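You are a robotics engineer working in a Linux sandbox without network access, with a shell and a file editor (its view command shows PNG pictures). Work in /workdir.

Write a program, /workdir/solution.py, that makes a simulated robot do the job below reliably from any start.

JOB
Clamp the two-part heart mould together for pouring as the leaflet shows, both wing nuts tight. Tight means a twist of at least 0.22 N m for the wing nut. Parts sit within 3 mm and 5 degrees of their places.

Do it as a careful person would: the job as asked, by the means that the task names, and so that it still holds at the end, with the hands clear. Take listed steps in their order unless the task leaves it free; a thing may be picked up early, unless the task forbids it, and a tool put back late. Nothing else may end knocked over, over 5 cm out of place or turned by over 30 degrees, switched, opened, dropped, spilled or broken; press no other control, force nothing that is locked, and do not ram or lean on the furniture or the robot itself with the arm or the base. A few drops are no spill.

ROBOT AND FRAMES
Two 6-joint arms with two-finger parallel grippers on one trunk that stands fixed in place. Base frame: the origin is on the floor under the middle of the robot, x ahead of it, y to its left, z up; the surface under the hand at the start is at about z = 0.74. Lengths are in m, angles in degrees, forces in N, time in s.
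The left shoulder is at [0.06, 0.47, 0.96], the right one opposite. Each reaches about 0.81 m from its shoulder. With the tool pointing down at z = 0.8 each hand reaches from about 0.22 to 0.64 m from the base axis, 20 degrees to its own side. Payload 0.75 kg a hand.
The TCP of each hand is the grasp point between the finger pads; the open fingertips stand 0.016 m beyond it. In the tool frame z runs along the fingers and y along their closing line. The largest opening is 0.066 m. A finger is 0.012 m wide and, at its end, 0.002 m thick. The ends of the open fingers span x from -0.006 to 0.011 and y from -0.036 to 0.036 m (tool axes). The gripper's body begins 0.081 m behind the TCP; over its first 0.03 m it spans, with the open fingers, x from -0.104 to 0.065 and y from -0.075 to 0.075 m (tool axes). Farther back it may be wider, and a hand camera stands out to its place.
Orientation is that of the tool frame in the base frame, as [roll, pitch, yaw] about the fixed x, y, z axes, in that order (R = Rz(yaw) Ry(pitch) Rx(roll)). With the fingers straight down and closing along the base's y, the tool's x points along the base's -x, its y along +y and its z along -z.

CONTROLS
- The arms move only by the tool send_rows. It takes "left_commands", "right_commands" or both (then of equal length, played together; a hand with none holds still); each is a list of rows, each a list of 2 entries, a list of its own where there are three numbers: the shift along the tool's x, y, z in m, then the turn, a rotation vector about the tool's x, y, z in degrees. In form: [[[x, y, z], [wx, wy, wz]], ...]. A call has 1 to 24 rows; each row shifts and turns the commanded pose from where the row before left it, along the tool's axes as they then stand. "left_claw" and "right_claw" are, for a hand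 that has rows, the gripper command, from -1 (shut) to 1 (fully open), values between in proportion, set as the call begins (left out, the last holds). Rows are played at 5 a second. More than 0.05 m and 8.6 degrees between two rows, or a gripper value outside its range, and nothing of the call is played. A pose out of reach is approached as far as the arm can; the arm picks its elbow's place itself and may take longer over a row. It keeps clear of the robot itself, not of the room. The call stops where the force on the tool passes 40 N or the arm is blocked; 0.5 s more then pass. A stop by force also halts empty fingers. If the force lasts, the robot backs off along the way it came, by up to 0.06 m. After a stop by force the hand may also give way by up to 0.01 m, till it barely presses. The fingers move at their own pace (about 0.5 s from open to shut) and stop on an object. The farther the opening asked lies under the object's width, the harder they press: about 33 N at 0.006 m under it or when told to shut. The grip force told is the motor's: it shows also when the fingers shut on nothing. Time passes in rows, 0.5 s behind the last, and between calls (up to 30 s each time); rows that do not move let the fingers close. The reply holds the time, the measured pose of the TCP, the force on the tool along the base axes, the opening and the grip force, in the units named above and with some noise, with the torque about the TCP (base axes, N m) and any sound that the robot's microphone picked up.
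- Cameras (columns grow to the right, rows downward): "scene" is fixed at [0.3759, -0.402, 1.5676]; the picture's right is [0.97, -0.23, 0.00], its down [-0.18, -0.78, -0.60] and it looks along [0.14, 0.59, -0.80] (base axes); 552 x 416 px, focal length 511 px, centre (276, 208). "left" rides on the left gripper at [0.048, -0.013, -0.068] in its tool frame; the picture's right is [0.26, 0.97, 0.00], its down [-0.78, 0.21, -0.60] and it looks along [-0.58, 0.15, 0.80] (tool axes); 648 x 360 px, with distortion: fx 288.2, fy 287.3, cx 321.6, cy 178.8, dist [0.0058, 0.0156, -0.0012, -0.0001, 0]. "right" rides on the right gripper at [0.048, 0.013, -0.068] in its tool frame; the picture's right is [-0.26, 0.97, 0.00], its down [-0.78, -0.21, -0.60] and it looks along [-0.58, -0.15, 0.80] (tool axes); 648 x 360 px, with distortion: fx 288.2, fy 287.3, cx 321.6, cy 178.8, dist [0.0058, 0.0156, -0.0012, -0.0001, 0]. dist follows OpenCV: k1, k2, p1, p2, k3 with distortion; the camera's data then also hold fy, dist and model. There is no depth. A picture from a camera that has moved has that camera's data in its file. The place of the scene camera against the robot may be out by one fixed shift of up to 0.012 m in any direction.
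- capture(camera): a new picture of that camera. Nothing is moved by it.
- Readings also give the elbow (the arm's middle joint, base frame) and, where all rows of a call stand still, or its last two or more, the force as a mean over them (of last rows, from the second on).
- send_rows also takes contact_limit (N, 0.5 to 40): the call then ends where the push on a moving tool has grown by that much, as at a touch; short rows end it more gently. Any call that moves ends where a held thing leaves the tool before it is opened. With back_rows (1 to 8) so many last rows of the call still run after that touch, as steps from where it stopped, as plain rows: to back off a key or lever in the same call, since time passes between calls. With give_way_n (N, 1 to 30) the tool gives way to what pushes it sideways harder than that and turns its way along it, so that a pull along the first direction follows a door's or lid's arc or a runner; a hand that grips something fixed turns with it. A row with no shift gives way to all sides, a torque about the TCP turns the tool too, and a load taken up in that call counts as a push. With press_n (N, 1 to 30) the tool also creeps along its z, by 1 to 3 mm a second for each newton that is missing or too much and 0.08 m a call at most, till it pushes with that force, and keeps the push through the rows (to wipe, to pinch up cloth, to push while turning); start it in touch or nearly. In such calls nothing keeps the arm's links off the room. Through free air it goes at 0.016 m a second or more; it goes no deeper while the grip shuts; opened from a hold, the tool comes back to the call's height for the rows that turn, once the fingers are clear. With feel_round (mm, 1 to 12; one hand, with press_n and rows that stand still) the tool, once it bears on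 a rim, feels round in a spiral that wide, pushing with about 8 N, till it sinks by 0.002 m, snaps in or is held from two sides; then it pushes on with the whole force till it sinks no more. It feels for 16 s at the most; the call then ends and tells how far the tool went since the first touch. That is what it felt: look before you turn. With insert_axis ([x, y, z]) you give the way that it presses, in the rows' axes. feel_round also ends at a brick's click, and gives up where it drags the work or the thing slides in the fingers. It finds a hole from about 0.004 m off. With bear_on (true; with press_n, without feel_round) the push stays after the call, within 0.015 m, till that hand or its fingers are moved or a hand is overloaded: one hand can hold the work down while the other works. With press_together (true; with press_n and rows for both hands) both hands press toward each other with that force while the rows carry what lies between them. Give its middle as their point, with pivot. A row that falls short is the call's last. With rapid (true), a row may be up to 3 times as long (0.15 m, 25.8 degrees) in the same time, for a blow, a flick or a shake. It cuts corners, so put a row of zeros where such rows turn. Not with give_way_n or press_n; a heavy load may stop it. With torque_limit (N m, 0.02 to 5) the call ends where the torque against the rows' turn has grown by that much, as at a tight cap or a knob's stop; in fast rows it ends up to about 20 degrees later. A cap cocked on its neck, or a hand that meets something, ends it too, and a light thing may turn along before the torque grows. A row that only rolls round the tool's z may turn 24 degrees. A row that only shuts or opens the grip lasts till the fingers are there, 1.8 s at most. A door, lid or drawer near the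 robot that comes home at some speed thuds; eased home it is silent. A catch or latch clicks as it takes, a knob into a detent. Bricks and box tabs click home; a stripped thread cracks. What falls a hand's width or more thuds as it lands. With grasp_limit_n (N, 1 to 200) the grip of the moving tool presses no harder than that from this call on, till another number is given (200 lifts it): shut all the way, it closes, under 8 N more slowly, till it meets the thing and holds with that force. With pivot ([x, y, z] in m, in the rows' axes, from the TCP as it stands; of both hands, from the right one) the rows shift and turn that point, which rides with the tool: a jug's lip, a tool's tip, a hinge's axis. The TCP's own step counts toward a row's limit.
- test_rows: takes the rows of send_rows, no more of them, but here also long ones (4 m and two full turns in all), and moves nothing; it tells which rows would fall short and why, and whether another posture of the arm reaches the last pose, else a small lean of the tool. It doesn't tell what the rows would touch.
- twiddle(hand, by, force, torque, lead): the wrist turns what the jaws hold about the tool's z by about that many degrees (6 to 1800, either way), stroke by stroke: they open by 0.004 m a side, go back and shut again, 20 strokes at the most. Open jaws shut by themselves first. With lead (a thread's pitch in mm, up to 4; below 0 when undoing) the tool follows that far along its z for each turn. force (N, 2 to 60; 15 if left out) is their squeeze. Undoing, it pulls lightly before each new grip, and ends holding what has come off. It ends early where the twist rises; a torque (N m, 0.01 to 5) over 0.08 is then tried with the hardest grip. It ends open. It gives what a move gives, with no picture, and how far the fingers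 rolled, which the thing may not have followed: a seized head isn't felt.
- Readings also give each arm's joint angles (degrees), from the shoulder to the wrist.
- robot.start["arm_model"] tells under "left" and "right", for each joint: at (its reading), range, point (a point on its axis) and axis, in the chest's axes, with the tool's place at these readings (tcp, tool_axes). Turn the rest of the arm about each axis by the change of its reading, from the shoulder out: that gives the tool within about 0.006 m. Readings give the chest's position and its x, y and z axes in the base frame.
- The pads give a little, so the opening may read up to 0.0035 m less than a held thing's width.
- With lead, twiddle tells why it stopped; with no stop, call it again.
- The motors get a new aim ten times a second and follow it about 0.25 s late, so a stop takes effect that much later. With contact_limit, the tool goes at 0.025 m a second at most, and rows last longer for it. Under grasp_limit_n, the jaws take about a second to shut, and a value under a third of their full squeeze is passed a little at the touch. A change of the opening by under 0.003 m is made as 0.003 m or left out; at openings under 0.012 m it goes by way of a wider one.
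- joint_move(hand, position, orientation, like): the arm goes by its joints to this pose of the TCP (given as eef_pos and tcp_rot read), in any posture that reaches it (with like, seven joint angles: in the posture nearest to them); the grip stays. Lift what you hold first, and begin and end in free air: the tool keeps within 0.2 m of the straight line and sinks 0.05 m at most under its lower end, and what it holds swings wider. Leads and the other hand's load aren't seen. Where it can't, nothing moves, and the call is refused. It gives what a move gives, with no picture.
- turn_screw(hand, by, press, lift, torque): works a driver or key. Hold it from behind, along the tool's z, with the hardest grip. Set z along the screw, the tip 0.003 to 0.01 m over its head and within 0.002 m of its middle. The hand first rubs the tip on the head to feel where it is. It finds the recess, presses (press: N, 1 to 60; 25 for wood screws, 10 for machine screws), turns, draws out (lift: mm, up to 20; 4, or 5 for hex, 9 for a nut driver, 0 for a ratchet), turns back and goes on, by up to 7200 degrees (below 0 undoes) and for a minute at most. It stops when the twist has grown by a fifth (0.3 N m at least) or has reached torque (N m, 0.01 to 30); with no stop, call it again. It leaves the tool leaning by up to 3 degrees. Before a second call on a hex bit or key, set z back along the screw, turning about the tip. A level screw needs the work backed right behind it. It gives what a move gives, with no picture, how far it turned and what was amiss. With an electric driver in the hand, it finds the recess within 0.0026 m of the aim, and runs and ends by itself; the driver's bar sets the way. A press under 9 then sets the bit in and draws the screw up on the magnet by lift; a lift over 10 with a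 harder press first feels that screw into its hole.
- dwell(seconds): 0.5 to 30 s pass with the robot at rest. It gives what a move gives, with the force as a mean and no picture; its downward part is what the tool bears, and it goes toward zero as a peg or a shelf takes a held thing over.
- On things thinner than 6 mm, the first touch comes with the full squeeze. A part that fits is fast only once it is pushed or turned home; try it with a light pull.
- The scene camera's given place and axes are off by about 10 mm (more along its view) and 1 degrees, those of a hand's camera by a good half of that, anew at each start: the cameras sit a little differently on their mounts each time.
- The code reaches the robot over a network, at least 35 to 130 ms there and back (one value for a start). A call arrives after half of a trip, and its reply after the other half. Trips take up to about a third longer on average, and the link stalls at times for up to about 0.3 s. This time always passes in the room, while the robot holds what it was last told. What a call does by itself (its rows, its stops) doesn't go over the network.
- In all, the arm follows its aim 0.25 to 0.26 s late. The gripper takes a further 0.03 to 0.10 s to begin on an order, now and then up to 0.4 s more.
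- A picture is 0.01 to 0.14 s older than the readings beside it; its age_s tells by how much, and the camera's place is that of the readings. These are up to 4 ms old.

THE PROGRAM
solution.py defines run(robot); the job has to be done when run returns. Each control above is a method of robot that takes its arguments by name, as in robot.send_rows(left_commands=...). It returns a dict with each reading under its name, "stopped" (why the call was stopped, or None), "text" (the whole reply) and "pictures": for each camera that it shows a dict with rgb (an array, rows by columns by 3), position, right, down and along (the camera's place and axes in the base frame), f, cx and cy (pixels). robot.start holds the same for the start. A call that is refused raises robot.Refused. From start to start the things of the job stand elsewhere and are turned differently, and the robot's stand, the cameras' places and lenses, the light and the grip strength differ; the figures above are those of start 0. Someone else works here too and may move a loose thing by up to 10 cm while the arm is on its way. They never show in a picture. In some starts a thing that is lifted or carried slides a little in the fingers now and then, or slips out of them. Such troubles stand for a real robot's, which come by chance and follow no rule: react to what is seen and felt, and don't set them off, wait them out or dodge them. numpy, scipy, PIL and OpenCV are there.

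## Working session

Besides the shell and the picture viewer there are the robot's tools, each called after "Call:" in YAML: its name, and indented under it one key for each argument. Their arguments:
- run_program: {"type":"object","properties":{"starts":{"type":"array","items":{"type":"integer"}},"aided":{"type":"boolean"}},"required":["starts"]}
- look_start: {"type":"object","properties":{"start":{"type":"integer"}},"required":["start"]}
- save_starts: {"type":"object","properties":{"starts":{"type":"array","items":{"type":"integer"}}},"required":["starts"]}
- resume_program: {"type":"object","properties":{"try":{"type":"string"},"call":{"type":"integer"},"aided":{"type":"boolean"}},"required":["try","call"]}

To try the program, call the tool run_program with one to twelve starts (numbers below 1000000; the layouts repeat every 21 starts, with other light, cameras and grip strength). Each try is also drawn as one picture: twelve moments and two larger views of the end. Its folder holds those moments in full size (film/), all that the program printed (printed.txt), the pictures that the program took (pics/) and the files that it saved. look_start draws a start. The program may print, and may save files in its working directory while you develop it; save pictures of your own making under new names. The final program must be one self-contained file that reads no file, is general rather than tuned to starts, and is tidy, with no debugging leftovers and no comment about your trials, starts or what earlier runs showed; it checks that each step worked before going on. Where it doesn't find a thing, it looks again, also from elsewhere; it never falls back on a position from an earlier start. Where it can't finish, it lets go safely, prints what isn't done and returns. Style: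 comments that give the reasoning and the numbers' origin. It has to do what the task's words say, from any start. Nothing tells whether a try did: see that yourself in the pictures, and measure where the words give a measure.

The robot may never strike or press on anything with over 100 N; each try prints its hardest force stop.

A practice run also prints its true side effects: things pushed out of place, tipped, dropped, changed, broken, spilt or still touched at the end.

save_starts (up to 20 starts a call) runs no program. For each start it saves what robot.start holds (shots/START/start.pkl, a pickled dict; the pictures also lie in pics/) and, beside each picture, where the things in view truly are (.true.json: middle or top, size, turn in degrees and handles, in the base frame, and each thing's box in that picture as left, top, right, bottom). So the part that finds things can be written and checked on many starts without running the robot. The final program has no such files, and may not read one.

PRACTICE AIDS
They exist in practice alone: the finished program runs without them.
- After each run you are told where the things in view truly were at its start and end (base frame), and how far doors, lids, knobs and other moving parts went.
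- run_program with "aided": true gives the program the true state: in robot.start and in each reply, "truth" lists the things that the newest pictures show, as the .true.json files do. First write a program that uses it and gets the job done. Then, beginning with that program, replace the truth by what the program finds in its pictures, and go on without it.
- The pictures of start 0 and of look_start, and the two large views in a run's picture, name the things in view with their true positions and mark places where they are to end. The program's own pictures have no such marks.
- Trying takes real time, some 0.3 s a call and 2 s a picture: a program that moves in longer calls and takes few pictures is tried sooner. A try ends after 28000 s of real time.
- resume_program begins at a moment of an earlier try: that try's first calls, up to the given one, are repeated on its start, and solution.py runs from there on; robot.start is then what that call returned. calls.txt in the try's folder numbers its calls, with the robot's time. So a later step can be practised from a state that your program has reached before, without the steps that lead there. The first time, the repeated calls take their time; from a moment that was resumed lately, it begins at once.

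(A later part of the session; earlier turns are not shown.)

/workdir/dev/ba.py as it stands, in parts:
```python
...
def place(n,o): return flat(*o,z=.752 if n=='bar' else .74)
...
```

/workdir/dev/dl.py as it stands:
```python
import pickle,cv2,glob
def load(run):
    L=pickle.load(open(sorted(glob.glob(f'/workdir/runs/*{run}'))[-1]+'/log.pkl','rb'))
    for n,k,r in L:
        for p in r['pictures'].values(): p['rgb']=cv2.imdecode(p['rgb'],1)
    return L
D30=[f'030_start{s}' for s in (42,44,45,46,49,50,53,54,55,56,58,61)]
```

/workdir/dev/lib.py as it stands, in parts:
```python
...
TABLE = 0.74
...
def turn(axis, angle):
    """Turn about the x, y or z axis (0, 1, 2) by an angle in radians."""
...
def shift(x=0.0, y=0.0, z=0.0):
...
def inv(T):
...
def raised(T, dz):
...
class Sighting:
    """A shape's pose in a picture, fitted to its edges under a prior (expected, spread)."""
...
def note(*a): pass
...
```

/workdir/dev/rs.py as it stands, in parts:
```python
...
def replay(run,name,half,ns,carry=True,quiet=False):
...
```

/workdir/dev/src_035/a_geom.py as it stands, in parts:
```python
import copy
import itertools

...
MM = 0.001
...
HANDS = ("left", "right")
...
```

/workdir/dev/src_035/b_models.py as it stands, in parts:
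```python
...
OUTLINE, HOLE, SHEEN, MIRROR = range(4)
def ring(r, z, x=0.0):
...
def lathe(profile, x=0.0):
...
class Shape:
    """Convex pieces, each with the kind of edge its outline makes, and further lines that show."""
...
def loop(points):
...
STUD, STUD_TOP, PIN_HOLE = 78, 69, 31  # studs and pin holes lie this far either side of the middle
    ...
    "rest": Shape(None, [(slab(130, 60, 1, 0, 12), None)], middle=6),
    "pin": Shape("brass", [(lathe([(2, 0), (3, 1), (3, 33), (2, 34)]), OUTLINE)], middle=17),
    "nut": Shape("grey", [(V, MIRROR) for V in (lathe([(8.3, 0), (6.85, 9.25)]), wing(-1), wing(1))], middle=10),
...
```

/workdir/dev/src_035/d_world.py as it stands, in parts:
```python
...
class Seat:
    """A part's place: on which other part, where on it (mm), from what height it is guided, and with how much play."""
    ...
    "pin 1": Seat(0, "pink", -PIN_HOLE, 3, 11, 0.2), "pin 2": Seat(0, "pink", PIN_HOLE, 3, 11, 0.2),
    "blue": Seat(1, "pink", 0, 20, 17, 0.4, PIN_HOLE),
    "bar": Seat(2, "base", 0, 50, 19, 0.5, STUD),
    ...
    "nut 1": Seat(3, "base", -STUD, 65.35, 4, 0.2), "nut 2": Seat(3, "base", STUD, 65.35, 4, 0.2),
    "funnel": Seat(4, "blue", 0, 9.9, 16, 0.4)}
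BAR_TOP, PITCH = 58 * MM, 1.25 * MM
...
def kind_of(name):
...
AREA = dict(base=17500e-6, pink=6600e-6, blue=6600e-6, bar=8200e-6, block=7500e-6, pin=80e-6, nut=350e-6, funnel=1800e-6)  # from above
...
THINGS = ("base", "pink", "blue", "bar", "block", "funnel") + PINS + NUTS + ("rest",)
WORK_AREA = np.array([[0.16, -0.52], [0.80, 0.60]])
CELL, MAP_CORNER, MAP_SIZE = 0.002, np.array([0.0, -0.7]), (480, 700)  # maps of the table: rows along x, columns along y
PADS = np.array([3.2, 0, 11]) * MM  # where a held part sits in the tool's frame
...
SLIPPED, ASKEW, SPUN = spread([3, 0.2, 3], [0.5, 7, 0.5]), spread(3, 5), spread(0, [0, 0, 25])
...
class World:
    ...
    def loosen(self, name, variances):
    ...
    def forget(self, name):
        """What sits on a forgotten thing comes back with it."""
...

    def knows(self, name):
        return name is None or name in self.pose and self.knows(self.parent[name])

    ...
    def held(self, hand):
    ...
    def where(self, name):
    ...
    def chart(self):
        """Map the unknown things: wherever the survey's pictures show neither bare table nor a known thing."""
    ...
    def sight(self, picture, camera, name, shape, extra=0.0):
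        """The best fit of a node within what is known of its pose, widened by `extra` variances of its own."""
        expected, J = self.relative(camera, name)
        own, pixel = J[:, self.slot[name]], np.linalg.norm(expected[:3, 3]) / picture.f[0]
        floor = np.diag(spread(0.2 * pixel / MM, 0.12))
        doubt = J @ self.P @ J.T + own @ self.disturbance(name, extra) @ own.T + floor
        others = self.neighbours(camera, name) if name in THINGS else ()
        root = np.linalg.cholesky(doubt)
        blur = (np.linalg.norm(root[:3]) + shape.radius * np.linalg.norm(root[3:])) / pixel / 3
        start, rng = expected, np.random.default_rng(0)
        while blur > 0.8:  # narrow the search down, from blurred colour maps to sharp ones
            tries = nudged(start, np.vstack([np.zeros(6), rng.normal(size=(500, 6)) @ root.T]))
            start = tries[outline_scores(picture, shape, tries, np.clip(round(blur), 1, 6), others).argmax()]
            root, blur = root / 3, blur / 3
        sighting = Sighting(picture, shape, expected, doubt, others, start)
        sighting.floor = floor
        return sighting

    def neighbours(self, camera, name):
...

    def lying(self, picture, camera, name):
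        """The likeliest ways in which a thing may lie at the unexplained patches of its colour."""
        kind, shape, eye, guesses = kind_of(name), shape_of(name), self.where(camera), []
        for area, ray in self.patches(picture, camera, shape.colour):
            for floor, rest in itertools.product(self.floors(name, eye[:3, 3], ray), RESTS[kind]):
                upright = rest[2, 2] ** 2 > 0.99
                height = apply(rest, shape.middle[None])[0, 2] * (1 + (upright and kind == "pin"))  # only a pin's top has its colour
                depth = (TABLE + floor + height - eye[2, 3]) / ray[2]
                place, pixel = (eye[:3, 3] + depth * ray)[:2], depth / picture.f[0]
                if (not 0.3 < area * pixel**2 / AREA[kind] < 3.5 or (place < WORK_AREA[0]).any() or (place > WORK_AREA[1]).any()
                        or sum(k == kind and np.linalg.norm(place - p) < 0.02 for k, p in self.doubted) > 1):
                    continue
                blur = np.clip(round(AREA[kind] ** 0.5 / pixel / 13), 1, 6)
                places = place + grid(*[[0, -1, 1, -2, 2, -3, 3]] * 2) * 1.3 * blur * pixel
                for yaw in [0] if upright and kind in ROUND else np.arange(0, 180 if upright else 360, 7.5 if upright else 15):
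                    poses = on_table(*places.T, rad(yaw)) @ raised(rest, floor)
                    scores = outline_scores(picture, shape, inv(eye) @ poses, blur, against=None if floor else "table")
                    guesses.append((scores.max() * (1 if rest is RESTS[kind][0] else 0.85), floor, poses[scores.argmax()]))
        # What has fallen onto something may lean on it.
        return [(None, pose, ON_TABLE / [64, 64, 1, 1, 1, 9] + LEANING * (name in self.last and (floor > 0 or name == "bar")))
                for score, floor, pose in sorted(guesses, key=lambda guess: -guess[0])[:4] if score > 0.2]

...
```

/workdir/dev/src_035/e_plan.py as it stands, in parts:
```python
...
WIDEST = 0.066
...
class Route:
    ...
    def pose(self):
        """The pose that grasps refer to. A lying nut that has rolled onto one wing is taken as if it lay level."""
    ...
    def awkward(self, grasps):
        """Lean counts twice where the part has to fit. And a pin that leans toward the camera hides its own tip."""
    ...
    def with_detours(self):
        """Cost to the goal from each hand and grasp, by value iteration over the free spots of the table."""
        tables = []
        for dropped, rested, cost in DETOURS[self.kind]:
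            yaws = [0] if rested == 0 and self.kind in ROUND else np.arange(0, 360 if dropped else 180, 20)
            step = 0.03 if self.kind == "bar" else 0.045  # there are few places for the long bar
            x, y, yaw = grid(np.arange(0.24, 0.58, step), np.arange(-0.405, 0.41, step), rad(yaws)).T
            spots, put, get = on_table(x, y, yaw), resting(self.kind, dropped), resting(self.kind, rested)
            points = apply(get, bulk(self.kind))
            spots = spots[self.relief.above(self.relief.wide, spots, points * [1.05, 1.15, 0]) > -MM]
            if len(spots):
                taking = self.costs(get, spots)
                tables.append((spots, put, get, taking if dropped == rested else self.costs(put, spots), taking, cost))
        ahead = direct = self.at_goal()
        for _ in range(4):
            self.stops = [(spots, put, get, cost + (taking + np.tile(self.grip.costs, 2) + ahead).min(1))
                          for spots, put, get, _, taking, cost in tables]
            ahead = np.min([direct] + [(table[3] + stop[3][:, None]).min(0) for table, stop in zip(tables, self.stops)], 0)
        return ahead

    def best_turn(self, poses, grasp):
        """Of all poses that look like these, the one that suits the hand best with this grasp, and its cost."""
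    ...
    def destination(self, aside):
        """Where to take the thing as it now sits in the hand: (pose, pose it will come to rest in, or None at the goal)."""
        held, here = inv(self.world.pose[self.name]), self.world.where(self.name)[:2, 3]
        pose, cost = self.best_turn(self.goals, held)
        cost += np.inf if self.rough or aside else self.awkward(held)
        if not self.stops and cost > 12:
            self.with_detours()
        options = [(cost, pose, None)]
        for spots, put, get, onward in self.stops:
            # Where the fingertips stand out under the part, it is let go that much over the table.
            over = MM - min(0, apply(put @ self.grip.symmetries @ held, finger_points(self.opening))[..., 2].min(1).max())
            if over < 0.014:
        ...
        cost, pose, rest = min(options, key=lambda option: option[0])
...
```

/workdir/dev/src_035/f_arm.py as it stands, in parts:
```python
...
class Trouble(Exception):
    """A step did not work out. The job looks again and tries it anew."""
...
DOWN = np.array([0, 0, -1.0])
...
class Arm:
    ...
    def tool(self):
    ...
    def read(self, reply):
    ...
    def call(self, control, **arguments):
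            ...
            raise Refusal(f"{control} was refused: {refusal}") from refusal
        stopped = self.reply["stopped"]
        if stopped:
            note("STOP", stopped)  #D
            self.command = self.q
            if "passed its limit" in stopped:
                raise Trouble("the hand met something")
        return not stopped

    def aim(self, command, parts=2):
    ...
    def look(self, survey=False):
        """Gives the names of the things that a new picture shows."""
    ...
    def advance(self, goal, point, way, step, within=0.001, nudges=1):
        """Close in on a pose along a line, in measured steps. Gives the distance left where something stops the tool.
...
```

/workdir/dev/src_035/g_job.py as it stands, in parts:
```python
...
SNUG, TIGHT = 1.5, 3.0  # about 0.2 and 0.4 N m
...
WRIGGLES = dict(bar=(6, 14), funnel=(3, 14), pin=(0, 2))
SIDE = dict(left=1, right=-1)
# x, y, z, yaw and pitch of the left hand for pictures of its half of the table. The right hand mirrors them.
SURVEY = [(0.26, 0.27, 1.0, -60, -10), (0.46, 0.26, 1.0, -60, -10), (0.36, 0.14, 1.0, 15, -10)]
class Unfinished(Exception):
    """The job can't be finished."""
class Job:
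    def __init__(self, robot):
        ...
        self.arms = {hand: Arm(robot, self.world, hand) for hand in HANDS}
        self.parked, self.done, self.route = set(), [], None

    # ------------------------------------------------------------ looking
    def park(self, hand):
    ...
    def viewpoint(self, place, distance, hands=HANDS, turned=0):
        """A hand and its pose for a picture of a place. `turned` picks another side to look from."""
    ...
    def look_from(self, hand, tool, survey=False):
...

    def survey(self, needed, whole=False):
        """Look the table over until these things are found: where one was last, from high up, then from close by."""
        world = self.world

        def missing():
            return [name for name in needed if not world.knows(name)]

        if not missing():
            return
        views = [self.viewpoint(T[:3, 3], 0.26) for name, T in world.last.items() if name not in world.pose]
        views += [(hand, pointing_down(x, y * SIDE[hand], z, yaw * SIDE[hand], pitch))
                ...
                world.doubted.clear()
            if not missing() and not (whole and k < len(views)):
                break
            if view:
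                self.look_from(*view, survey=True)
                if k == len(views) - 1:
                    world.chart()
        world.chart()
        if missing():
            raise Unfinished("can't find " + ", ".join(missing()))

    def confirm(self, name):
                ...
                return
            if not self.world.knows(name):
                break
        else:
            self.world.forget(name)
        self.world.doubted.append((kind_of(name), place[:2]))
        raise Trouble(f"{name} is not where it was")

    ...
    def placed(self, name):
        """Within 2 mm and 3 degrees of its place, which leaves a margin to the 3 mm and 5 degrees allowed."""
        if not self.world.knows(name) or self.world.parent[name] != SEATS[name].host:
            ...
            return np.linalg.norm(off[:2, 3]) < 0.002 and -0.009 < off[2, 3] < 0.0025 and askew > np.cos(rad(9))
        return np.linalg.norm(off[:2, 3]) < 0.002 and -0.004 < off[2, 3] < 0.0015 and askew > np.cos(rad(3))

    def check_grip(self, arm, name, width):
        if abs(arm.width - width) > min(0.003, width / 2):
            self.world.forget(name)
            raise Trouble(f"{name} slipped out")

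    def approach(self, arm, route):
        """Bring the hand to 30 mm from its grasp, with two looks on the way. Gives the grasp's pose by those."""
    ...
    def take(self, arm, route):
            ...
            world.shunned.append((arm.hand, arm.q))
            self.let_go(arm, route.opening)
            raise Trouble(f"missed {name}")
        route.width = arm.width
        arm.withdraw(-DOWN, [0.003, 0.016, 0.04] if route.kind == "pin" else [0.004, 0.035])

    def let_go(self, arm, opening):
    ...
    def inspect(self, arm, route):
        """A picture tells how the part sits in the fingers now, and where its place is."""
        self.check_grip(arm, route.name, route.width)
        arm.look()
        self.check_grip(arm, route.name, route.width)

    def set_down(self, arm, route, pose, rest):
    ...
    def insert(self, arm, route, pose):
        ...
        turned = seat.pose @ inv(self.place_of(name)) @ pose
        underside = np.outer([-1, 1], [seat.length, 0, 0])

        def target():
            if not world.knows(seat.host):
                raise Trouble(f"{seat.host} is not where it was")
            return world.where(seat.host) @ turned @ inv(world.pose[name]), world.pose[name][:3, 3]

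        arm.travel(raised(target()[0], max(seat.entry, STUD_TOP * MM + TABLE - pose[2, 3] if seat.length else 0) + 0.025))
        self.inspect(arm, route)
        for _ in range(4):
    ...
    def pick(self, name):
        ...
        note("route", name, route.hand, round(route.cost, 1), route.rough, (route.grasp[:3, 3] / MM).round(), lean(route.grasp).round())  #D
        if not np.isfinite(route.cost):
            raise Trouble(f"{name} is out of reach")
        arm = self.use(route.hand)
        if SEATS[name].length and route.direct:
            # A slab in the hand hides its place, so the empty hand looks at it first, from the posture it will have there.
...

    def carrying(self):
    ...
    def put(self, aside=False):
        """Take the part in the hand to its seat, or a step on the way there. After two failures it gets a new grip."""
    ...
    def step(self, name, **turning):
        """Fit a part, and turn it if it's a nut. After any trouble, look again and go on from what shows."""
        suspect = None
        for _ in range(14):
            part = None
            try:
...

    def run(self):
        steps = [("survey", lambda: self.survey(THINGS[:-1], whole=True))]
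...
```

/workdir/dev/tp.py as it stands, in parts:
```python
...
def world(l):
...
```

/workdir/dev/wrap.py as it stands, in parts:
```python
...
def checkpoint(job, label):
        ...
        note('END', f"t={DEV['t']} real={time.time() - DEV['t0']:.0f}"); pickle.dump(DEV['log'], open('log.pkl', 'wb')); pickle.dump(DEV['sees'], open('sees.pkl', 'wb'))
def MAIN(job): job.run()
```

```bash
cd /workdir/dev; python3 - <<'E'
import re
def sub(f,a,b,n=1):
    p='src/'+f;s=open(p).read();assert s.count(a)==n,(f,a,s.count(a));open(p,'w').write(s.replace(a,b))
# pin's top rim
sub('b_models.py','''    "pin": Shape("brass", [(lathe([(2, 0), (3, 1), (3, 33), (2, 34)]), OUTLINE)], middle=17),''',
 '''    "pin": Shape("brass", [(lathe([(2, 0), (3, 1), (3, 33), (2, 34)]), OUTLINE)], [(loop(ring(2, 34)), SHEEN, 80)], 17),''')
# second start
sub('d_world.py','''        sighting = Sighting(picture, shape, expected, doubt, others, start)
''','''        sighting = Sighting(picture, shape, expected, doubt, others, start)
        if np.any(extra):  # that search may overshoot a small slip
            sighting = max(sighting, Sighting(picture, shape, expected, doubt, others, reaches=(5, 3, 2)), key=lambda s: s.hits)
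''')
# funnel seat on the bar
sub('d_world.py','''"funnel": Seat(4, "blue", 0, 9.9, 16, 0.4)}''','''"funnel": Seat(4, "bar", 0, -10.1, 18, 0.8)}''')
sub('d_world.py','''Seat(1, "pink", 0, 20, 17, 0.4, PIN_HOLE)''','''Seat(1, "pink", 0, 20, 17, 0.7, PIN_HOLE)''')
sub('d_world.py','''                if (not 0.3 < area * pixel**2 / AREA[kind] < 3.5 or (place < WORK_AREA[0]).any() or (place > WORK_AREA[1]).any()
                        or sum(k == kind and np.linalg.norm(place - p) < 0.02 for k, p in self.doubted) > 1):
                    continue
''','''                if not 0.3 < area * pixel**2 / AREA[kind] < 3.5 or self.ruled_out(name, place):
                    continue
''')
sub('d_world.py','''    def lying(self, picture, camera, name):
''','''    def ruled_out(self, name, place):
        """The leaflet shows pictures of all parts, so a lost one isn't sought inside what the map has as clutter."""
        return ((place < WORK_AREA[0]).any() or (place > WORK_AREA[1]).any()
                or name in self.last and place[0] > 0.22 and self.clutter[tuple(((place - MAP_CORNER) / CELL).astype(int))] > 0.05
                or sum(kind == kind_of(name) and np.linalg.norm(place - other) < 0.03 for kind, other in self.doubted) > 1)

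    def lying(self, picture, camera, name):
''')
# losing a held thing is noticed at once
sub('f_arm.py','''        stopped = self.reply["stopped"]
        if stopped:
            note("STOP", stopped)  #D
            self.command = self.q
            if "passed its limit" in stopped:
                raise Trouble("the hand met something")
        return not stopped
''','''        stopped, held = self.reply["stopped"], self.world.held(self.hand)
        if stopped:
            note("STOP", stopped)  #D
            self.command = self.q
        if held and self.width < 0.002:
            self.world.forget(held)
            raise Trouble(f"{held} slipped out")
        if stopped and (held or "passed its limit" in stopped):
            raise Trouble(stopped)
        return not stopped
''')
sub('g_job.py','''    def check_grip(self, arm, name, width):
        if abs(arm.width - width) > min(0.003, width / 2):
            self.world.forget(name)
            raise Trouble(f"{name} slipped out")

''','')
sub('g_job.py','''        self.check_grip(arm, route.name, route.width)
        arm.look()
        self.check_grip(arm, route.name, route.width)
''','''        shifted = abs(arm.width - route.width) > 0.0025
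        if shifted:
            route.width, route.rough = arm.width, True
            self.world.loosen(route.name, 4 * ASKEW)
        arm.look()
        if shifted:
            raise Trouble(f"{route.name} has shifted in the fingers")
''')
sub('g_job.py','''        self.let_go(arm, route.opening)
        arm.look()

    def insert''','''        self.let_go(arm, route.opening)
        if name not in arm.look() and world.knows(name):  # it has come to rest in another way
            world.forget(name)

    def insert''')
sub('g_job.py','''        underside = np.outer([-1, 1], [seat.length, 0, 0])

        def target():
            if not world.knows(seat.host):
                raise Trouble(f"{seat.host} is not where it was")
            return world.where(seat.host) @ turned @ inv(world.pose[name]), world.pose[name][:3, 3]
''','''        underside = np.outer([-1, 1], [seat.length, 0, 0])
        # The funnel has to pass the bar's hole and then the blue half's, which may lie 2 mm apart.
        aside = (world.where("blue") - world.where("bar"))[:2, 3] / 3 if name == "funnel" else np.zeros(2)

        def target():
            if not world.knows(seat.host):
                raise Trouble(f"{seat.host} is not where it was")
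            return shift(*aside) @ world.where(seat.host) @ turned @ inv(world.pose[name]), world.pose[name][:3, 3]
''')
sub('g_job.py','''        for _ in range(4):
            goal, point = target()
''','''        for attempt in range(4):
            if attempt and seat.length:  # a slab hides its place, so it is tried 2 mm to each side of where that should be
                aside = turn(2, 2.1 * attempt + route.tries)[:2, 0] * 0.002
            goal, point = target()
''')
sub('g_job.py','''        """Within 2 mm and 3 degrees of its place, which leaves a margin to the 3 mm and 5 degrees allowed."""''',
 '''        """Within 2.5 mm and 3 degrees of its place, which leaves a margin to the 3 mm and 5 degrees allowed."""''')
sub('g_job.py','''        return np.linalg.norm(off[:2, 3]) < 0.002 and -0.004 <''','''        return np.linalg.norm(off[:2, 3]) < 0.0025 and -0.0035 <''')
sub('g_job.py','''        if not np.isfinite(route.cost):
            raise Trouble(f"{name} is out of reach")
''','''        if not np.isfinite(route.cost):
            self.world.doubt(name)
            raise Trouble(f"{name} is out of reach")
''')
sub('g_job.py','''            if not self.world.knows(name):
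                break
        else:
            self.world.forget(name)
        self.world.doubted.append((kind_of(name), place[:2]))
        raise''','''            if not self.world.knows(name):
                break
        self.world.doubt(name)
        raise''')
sub('d_world.py','''    def knows(self, name):
''','''    def doubt(self, name):
        """Forget a thing that may never have been where it seemed."""
        if self.knows(name):
            self.forget(name)
        if name in self.last:
            self.doubted.append((kind_of(name), self.last[name][:2, 3]))

    def knows(self, name):
''')
sub('g_job.py','''self.viewpoint(T[:3, 3], 0.26) for name''','''self.viewpoint([*T[:2, 3], TABLE + 0.02], 0.26) for name''')
# a grip that is a little deep is no reason for a detour
sub('e_plan.py','''        pose, cost = self.best_turn(self.goals, held)
        cost += np.inf if self.rough or aside else self.awkward(held)
''','''        pose, cost = self.best_turn(raised(self.goals, 0.002), held)  # a grip that is this much too deep does no harm
        cost += np.inf if self.rough or aside else self.awkward(held)
''')
sub('e_plan.py','''        options = [(cost, pose, None)]
''','''        options = [(cost, raised(pose, -0.002), None)]
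''')
E
./mk.py tr=6; cat > t1.py <<'E'
from rp import *
from rs import err,replay
import lib
replay('035_start9','pin 1',50,[116,120,123,136,141,156,161],quiet=True)
E
OMP_NUM_THREADS=1 python3 t1.py; sed -i "s/src_034/src_035/" ev.py; OMP_NUM_THREADS=1 python3 ev.py 035 pin | cut -c1-900
```

```text
116 r pin 1:0.94/68/0[-2.6  0.4  0.4  0.1]
      upset pin 1
120 r pin 1:0.88/71/0[-4.  -0.1 -0.   0.7]
123 r pin 1:0.78/68/0[-4.5 -0.1 -0.7  0.3]
136 r pin 1:0.96/53/1[-4.2 -0.7 -1.5  0.9]
141 r pin 1:0.80/67/0[-4.7 -0.3 -1.4  0.7]
156 r pin 1:0.83/52/3[-5.4 -0.4 -2.1 -1.7]
      upset pin 1
161 r pin 1:0.83/72/0[-4.4  0.1 -1.4  2.3]
None 15 old [0.8  0.87 0.94 0.96] new [0.76 0.85 0.88 0.9 ]
block 48 old [0.7  0.78 0.84 0.87] new [0.69 0.74 0.8  0.84]
hand 113 old [0.69 0.77 0.83 0.91] new [0.71 0.75 0.83 0.89]
pink 24 old [0.7  0.76 0.81 0.86] new [0.72 0.75 0.78 0.81]
[('15', 143, 'ha', 0, 0)]
```

```bash
cd /workdir/dev; grep -h "TEXT" /workdir/runs/03[45]_start*/out.txt | cut -c6-120 | sort | uniq -c | sort -rn | head; grep -h "STOP" /workdir/runs/03[45]_start*/out.txt | cut -c6-120 | sed 's/left hand/X/;s/right hand/X/' | sort | uniq -c | sort -rn | head; grep -h "REFUSED" /workdir/runs/03[45]_start*/out.txt | cut -c6-100 | sort | uniq -c | sort -rn | head; for d in /workdir/runs/035_start*; do grep -m1 "===== pink" $d/out.txt; done; cat tv.py
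```

```text
      1   TEXT ['heard: thud']
     57 STOP stopped (X): the held thing left the tool; the commanded pose is now the measured one
     12 STOP stopped in row 10 (X): the torque grew by the amount asked; the commanded pose is now the measured one
      8 STOP stopped in row 9 (X): the torque grew by the amount asked; the commanded pose is now the measured one
      8 STOP stopped in row 10 (X): the torque grew by the amount asked; the commanded pose is now the measured on
      4 STOP stopped in row 23 (X): the torque grew by the amount asked; the commanded pose is now the measured on
      3 STOP stopped in row 6 (X): the torque grew by the amount asked; the commanded pose is now the measured one
      3 STOP stopped in row 23 (X): the torque grew by the amount asked; the commanded pose is now the measured one
      3 STOP stopped in row 16 (X): the torque grew by the amount asked; the commanded pose is now the measured on
      3 STOP stopped in row 11 (X): the torque grew by the amount asked; the commanded pose is now the measured on
      2 STOP stopped in row 8 (X): the torque grew by the amount asked; the commanded pose is now the measured one
      2 REFUSED it found no way there; nothing moved [22.78 48.7  66.38 38.09 58.87 90.77] {'hand': 'ri
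      2 REFUSED it found no way there; nothing moved [-32.41  52.78  58.23  38.43  51.15 107.06] {'hand
      2 REFUSED it found no way there; nothing moved [ 29.31  47.33  40.18   9.56  71.24 149.06] {'hand
      2 REFUSED it found no way there; nothing moved [ 23.02  55.06  51.26  14.09  45.   153.79] {'hand
      2 REFUSED it found no way there; nothing moved [ 20.8   48.94  30.21  30.54  75.3  120.93] {'hand
      2 REFUSED it found no way there; nothing moved [ -30.03   55.06   38.42  -26.68   60.92 -138.37] 
      2 REFUSED it found no way there; nothing moved [  65.52   46.36   61.83  -21.63   45.17 -146.08] 
      2 REFUSED it found no way there; nothing moved [  17.79   54.61   45.03  -17.62   42.9  -154.66] 
      1 REFUSED it found no way there; nothing moved [42.14 49.11 60.29 -0.46 56.62 -4.66] {'hand': 'ri
      1 REFUSED it found no way there; nothing moved [16.18 53.68 60.84 38.89 79.65 72.44] {'hand': 'ri
  20 ===== pink t=23.7 real=34
  20 ===== pink t=23.0 real=33
  20 ===== pink t=24.7 real=33
  20 ===== pink t=23.6 real=32
  20 ===== pink t=23.9 real=33
  20 ===== pink t=23.2 real=34
  20 ===== pink t=23.1 real=31
  20 ===== pink t=23.4 real=33
  36 ===== pink t=40.7 real=58
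  20 ===== pink t=24.3 real=32
  20 ===== pink t=22.8 real=30
  20 ===== pink t=23.8 real=33
# offline replay of the survey data
import sys,time,pickle
from rp import *
import dl
NAME={'clamp base':'base','pink mould half':'pink','blue mould half':'blue','clamp bar':'bar','parts block':'block','pouring funnel':'funnel','wing nut':'nut','core pin':'pin'}
SH={'left':shift(.06,.47,.96),'right':shift(.06,-.47,.96)}
CEN=dict(base=34.5,pink=10,blue=9,bar=4,block=10,funnel=25,nut=10.5,pin=17)
def draw(pic,sc=1.0,label=''):
    im=cv2.resize(np.clip(pic.rgb[...,::-1]*(.6+.4*pic.clear[...,None]),0,255).astype(np.uint8),None,fx=sc,fy=sc,interpolation=cv2.INTER_CUBIC)
    for n,s in pic.sightings.items():
        if s.count:
            for u,m in zip(*s.marks): cv2.circle(im,tuple(np.round(((u+.5)*sc-.5)*8).astype(int)),6,(0,255,0) if m>.5 else (0,0,255),-1,cv2.LINE_AA,3)
            u=s.marks[0].mean(0)*sc;cv2.putText(im,f'{n} {s.support:.2f}',(int(u[0])-20,int(u[1])-15),0,.45,(0,255,255) if s.trusted() else (0,0,255),1)
    cv2.putText(im,label,(4,14),0,.5,(255,255,255),1);return im
def errs(W,truth):
    out={}
    for n in W.things():
        k=kind_of(n)
        if k=='rest': continue
        T=W.where(n);c=apply(T,np.array([[0,0,CEN[k]*MM]]))[0]
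        C=[t for t in truth if NAME.get(t['name'])==k]
        if not C: continue
        t=min(C,key=lambda t:np.linalg.norm(c-t['centre']));yaw=deg(np.arctan2(T[1,0],T[0,0]))
        per=360 if k in('nut',) else 180
        out[n]=np.r_[(c-t['centre'])*1e3,0 if k in ROUND else (yaw-t['yaw']+per/2)%per-per/2,deg(np.arccos(min(T[2,2],1)))-t['tilt']]
    return out
def frames(run):
    if run.startswith('030'):
        L=dl.load(run);S=L[0][2];mounts={h:mount_of(S,h) for h in HANDS};out=[];truth=[]
        for n,kw,r in L[1:]:
            truth+=r.get('truth',[])
            if 't' in r: last=r
            for h in HANDS:
                if h in r['pictures']:
                    p=r['pictures'][h];q=inverse(inv(SH[h])@camera_reading(p)@inv(mounts[h]))[0]
                    if last[h+'_joint angles'][5]<0: q[3]-=np.pi*np.sign(q[3]);q[4]*=-1;q[5]-=np.pi*np.sign(q[5])
                    out.append((h,q,p))
        return World(SH,mounts),out[:6],truth
    S=list(sees(run).values())[:6];out=[];truth=[]
    for s in S: W,h,d,t=load(s);out.append((h,W.q[h],d));truth+=t
    return World(SH,{h:load(S[0])[0].pose[h+' camera'] for h in HANDS}),out,truth
def replay(run,show=False):
    W,F,truth=frames(run);ims=[];t0=time.time()
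    for k,(h,q,p) in enumerate(F):
        W.moved(h,q);W.see(h,p);ims.append(draw(W.picture,1,str(k)))
    e=errs(W,truth);m=np.median(np.array(list(e.values())),0)*[1,1,0,0,0];e={n:v-m for n,v in e.items()}
    print(run,f'{(time.time()-t0)/6:.1f}s/pic','missing',[n for n in THINGS[:-1] if n not in e],'max',np.abs(np.array(list(e.values()))).max(0),{n:v for n,v in e.items() if np.abs(v).max()>3},flush=True)
    if show: montage(ims,'/workdir/view/a.png',3,.85)
if __name__=='__main__':
    if len(sys.argv)==2: replay(sys.argv[1],True)
    else:
        for r in sys.argv[1:] or dl.D30+[f'032_start{s}' for s in (5,6,9,10)]: replay(r)
```

```bash
cd /workdir/dev; python3 - <<'E'
def sub(f,a,b,n=1):
    p='src/'+f;s=open(p).read();assert s.count(a)==n,(f,a,s.count(a));open(p,'w').write(s.replace(a,b))
p='src/g_job.py';s=open(p).read();s=s[:s.index('    def run(self):')]
s+='''    def assemble(self):
        while self.todo:
            label, name, turning = self.todo[0]
            checkpoint(self, label)  #D
            self.step(name, **turning)
            del self.todo[0]

    def leave(self):
        """Set down what a hand still holds, and take both hands clear of the work."""
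        for attempt in range(6):
            try:
                if self.carrying() and attempt < 3:
                    self.put(aside=True)
                elif self.carrying():  # no free spot is within reach, so it goes straight down onto what is there
                    arm, name = self.arms[self.route.hand], self.route.name
                    arm.advance(raised(arm.tool, TABLE - arm.tool[2, 3]), PADS, DOWN, 0.004, nudges=0)
                    self.world.forget(name)
                    self.let_go(arm, WIDEST)
                for hand in HANDS:
                    self.park(hand)
                return
            except Trouble as trouble:
                print(f"While clearing the hands: {trouble}.")


def run(robot):
    job = Job(robot)
    try:
        job.assemble()
        print("The mould is clamped, both nuts are tight and the funnel is in.")
    except Unfinished as reason:
        print(f"Stopped: {reason}. Not done: {', '.join(label for label, *_ in job.todo)}.")
    finally:
        job.leave()
'''
open(p,'w').write(s)
sub('g_job.py','''SIDE = dict(left=1, right=-1)
''','''# The leaflet's order: (what is done, the part, how far it is turned if it's a nut). The first nut waits just
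# over the bar and both are made snug before either is tightened, so that the bar stays level.
STEPS = [("lay the pink half in the fence", "pink", {}), ("set the first pin", "pin 1", {}), ("set the second pin", "pin 2", {}),
         ("lay the blue half on", "blue", {}), ("lay the bar on", "bar", {}),
         ("run the first nut down", "nut 1", dict(gap=0.6 * MM)), ("run the second nut down", "nut 2", dict(lag=SNUG)),
         ("tighten the first nut", "nut 1", dict(lag=TIGHT)), ("tighten the second nut", "nut 2", dict(lag=TIGHT)),
         ("set the funnel in", "funnel", {})]
SIDE = dict(left=1, right=-1)
''')
sub('g_job.py','''        self.parked, self.done, self.route = set(), [], None
''','''        self.parked, self.todo, self.route, self.surveyed = set(), list(STEPS), None, False
''')
sub('g_job.py','''    def survey(self, needed, whole=False):
        """Look the table over until these things are found: where one was last, from high up, then from close by."""
        world = self.world

        def missing():
            return [name for name in needed if not world.knows(name)]
''','''    def survey(self, needed):
        """Look the table over until these things are found: where one was last, from high up, then from close by.

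        The first survey finds all parts and takes all the high views, to map what else stands about.
        """
        world = self.world

        def missing():
            return [name for name in (needed if self.surveyed else THINGS[:-1]) if not world.knows(name)]
''')
sub('g_job.py','''            if not missing() and not (whole and k < len(views)):
                break
            if view:
                self.look_from(*view, survey=True)
                if k == len(views) - 1:
                    world.chart()
        world.chart()
        if missing():
            raise Unfinished("can't find " + ", ".join(missing()))
''','''            if not missing() and (self.surveyed or k >= len(views)):
                break
            if view:
                with contextlib.suppress(Refusal):
                    self.look_from(*view, survey=True)
            if k == len(views) - 1:
                world.chart()
        world.chart()
        if missing():
            raise Unfinished("can't find " + ", ".join(missing()))
        self.surveyed = True
''')
sub('g_job.py','''        if not missing():
            return
        views =''','''        if self.surveyed and not missing():
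            return
        views =''')
sub('g_job.py','''        for _ in range(14):
            part = None''','''        for _ in range(18):
            part = None''')
sub('a_geom.py','import copy\n','import contextlib\nimport copy\n')
s=open('wrap.py').read()
s=s.replace("def MAIN(job): job.run()","def MAIN(job):\n    try: job.assemble()\n    except Unfinished as e: note('UNFINISHED', e); print('UNFINISHED', e)\n    job.leave()")
open('wrap.py','w').write(s)
E
./mk.py tr=8; OMP_NUM_THREADS=1 python3 tv.py 035_start{0,4,7,9,11,13,14,15,16,17,18,19} 034_start{1,2,3,5,6,8,10,12,20} | cut -c1-220
```

```text
035_start0 0.6s/pic missing [] max [0.59 0.63 0.44 0.4  0.19] {}
035_start4 0.4s/pic missing [] max [4.76 2.3  0.33 1.41 0.24] {'pink': array([ 4.03,  2.3 ,  0.02, -0.68,  0.03]), 'blue': array([ 4.76,  0.85,  0.07, -0.82,  0.05])}
035_start7 0.4s/pic missing [] max [1.69 0.73 0.34 0.68 0.2 ] {}
035_start9 0.4s/pic missing [] max [1.1  1.71 0.5  0.49 0.17] {}
035_start11 0.6s/pic missing [] max [1.82 3.66 0.36 1.47 0.35] {'pink': array([ 0.92,  3.66,  0.06, -0.69,  0.  ])}
035_start13 0.5s/pic missing [] max [1.78 1.43 0.46 0.74 0.3 ] {}
035_start14 0.5s/pic missing [] max [4.53 2.46 0.48 1.29 0.17] {'pink': array([ 3.58,  2.46,  0.04, -0.68,  0.08]), 'blue': array([ 4.53,  0.92, -0.02, -0.56,  0.03])}
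035_start15 0.3s/pic missing [] max [0.9  0.91 0.44 1.01 0.19] {}
035_start16 0.5s/pic missing [] max [2.33 5.61 0.48 0.97 0.37] {'pink': array([-0.9 ,  5.61, -0.04, -0.37,  0.02]), 'blue': array([ 0.98,  4.81,  0.06, -0.09,  0.06])}
035_start17 0.4s/pic missing [] max [1.84 0.57 0.35 2.12 0.37] {}
035_start18 0.5s/pic missing [] max [1.11 1.34 0.45 0.41 0.15] {}
035_start19 0.5s/pic missing ['pin 2'] max [2.71 1.98 0.42 1.5  0.15] {}
034_start1 0.5s/pic missing [] max [3.28 3.51 0.45 0.78 0.17] {'base': array([ 0.99,  3.45,  0.35, -0.78,  0.16]), 'pink': array([ 1.93,  3.51,  0.02, -0.14,  0.01]), 'nut 1': array([-3.28, -0.45,  0.32, -0.34,  0.13])}
034_start2 0.4s/pic missing [] max [1.19 2.07 0.52 2.04 0.55] {}
034_start3 0.5s/pic missing ['funnel'] max [6.62 3.75 0.52 2.98 0.52] {'base': array([-1.54, -3.75,  0.52,  2.37,  0.52]), 'pink': array([-6.62, -3.46, -0.08,  0.88,  0.04]), 'blue': array([-5.24,  0.  , -0.1 ,  1.15,  0
034_start5 0.5s/pic missing [] max [4.   2.5  0.44 1.42 0.23] {'blue': array([ 4.  ,  0.8 , -0.01, -0.86,  0.02])}
034_start6 0.5s/pic missing [] max [0.85 0.91 0.44 0.48 0.25] {}
034_start8 0.5s/pic missing [] max [1.62 1.11 0.36 0.95 0.43] {}
034_start10 0.5s/pic missing [] max [0.54 0.78 0.45 0.58 0.26] {}
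034_start12 0.4s/pic missing [] max [1.7  1.28 0.42 0.94 0.3 ] {}
034_start20 0.3s/pic missing [] max [2.11 2.35 0.49 0.74 0.21] {}
```

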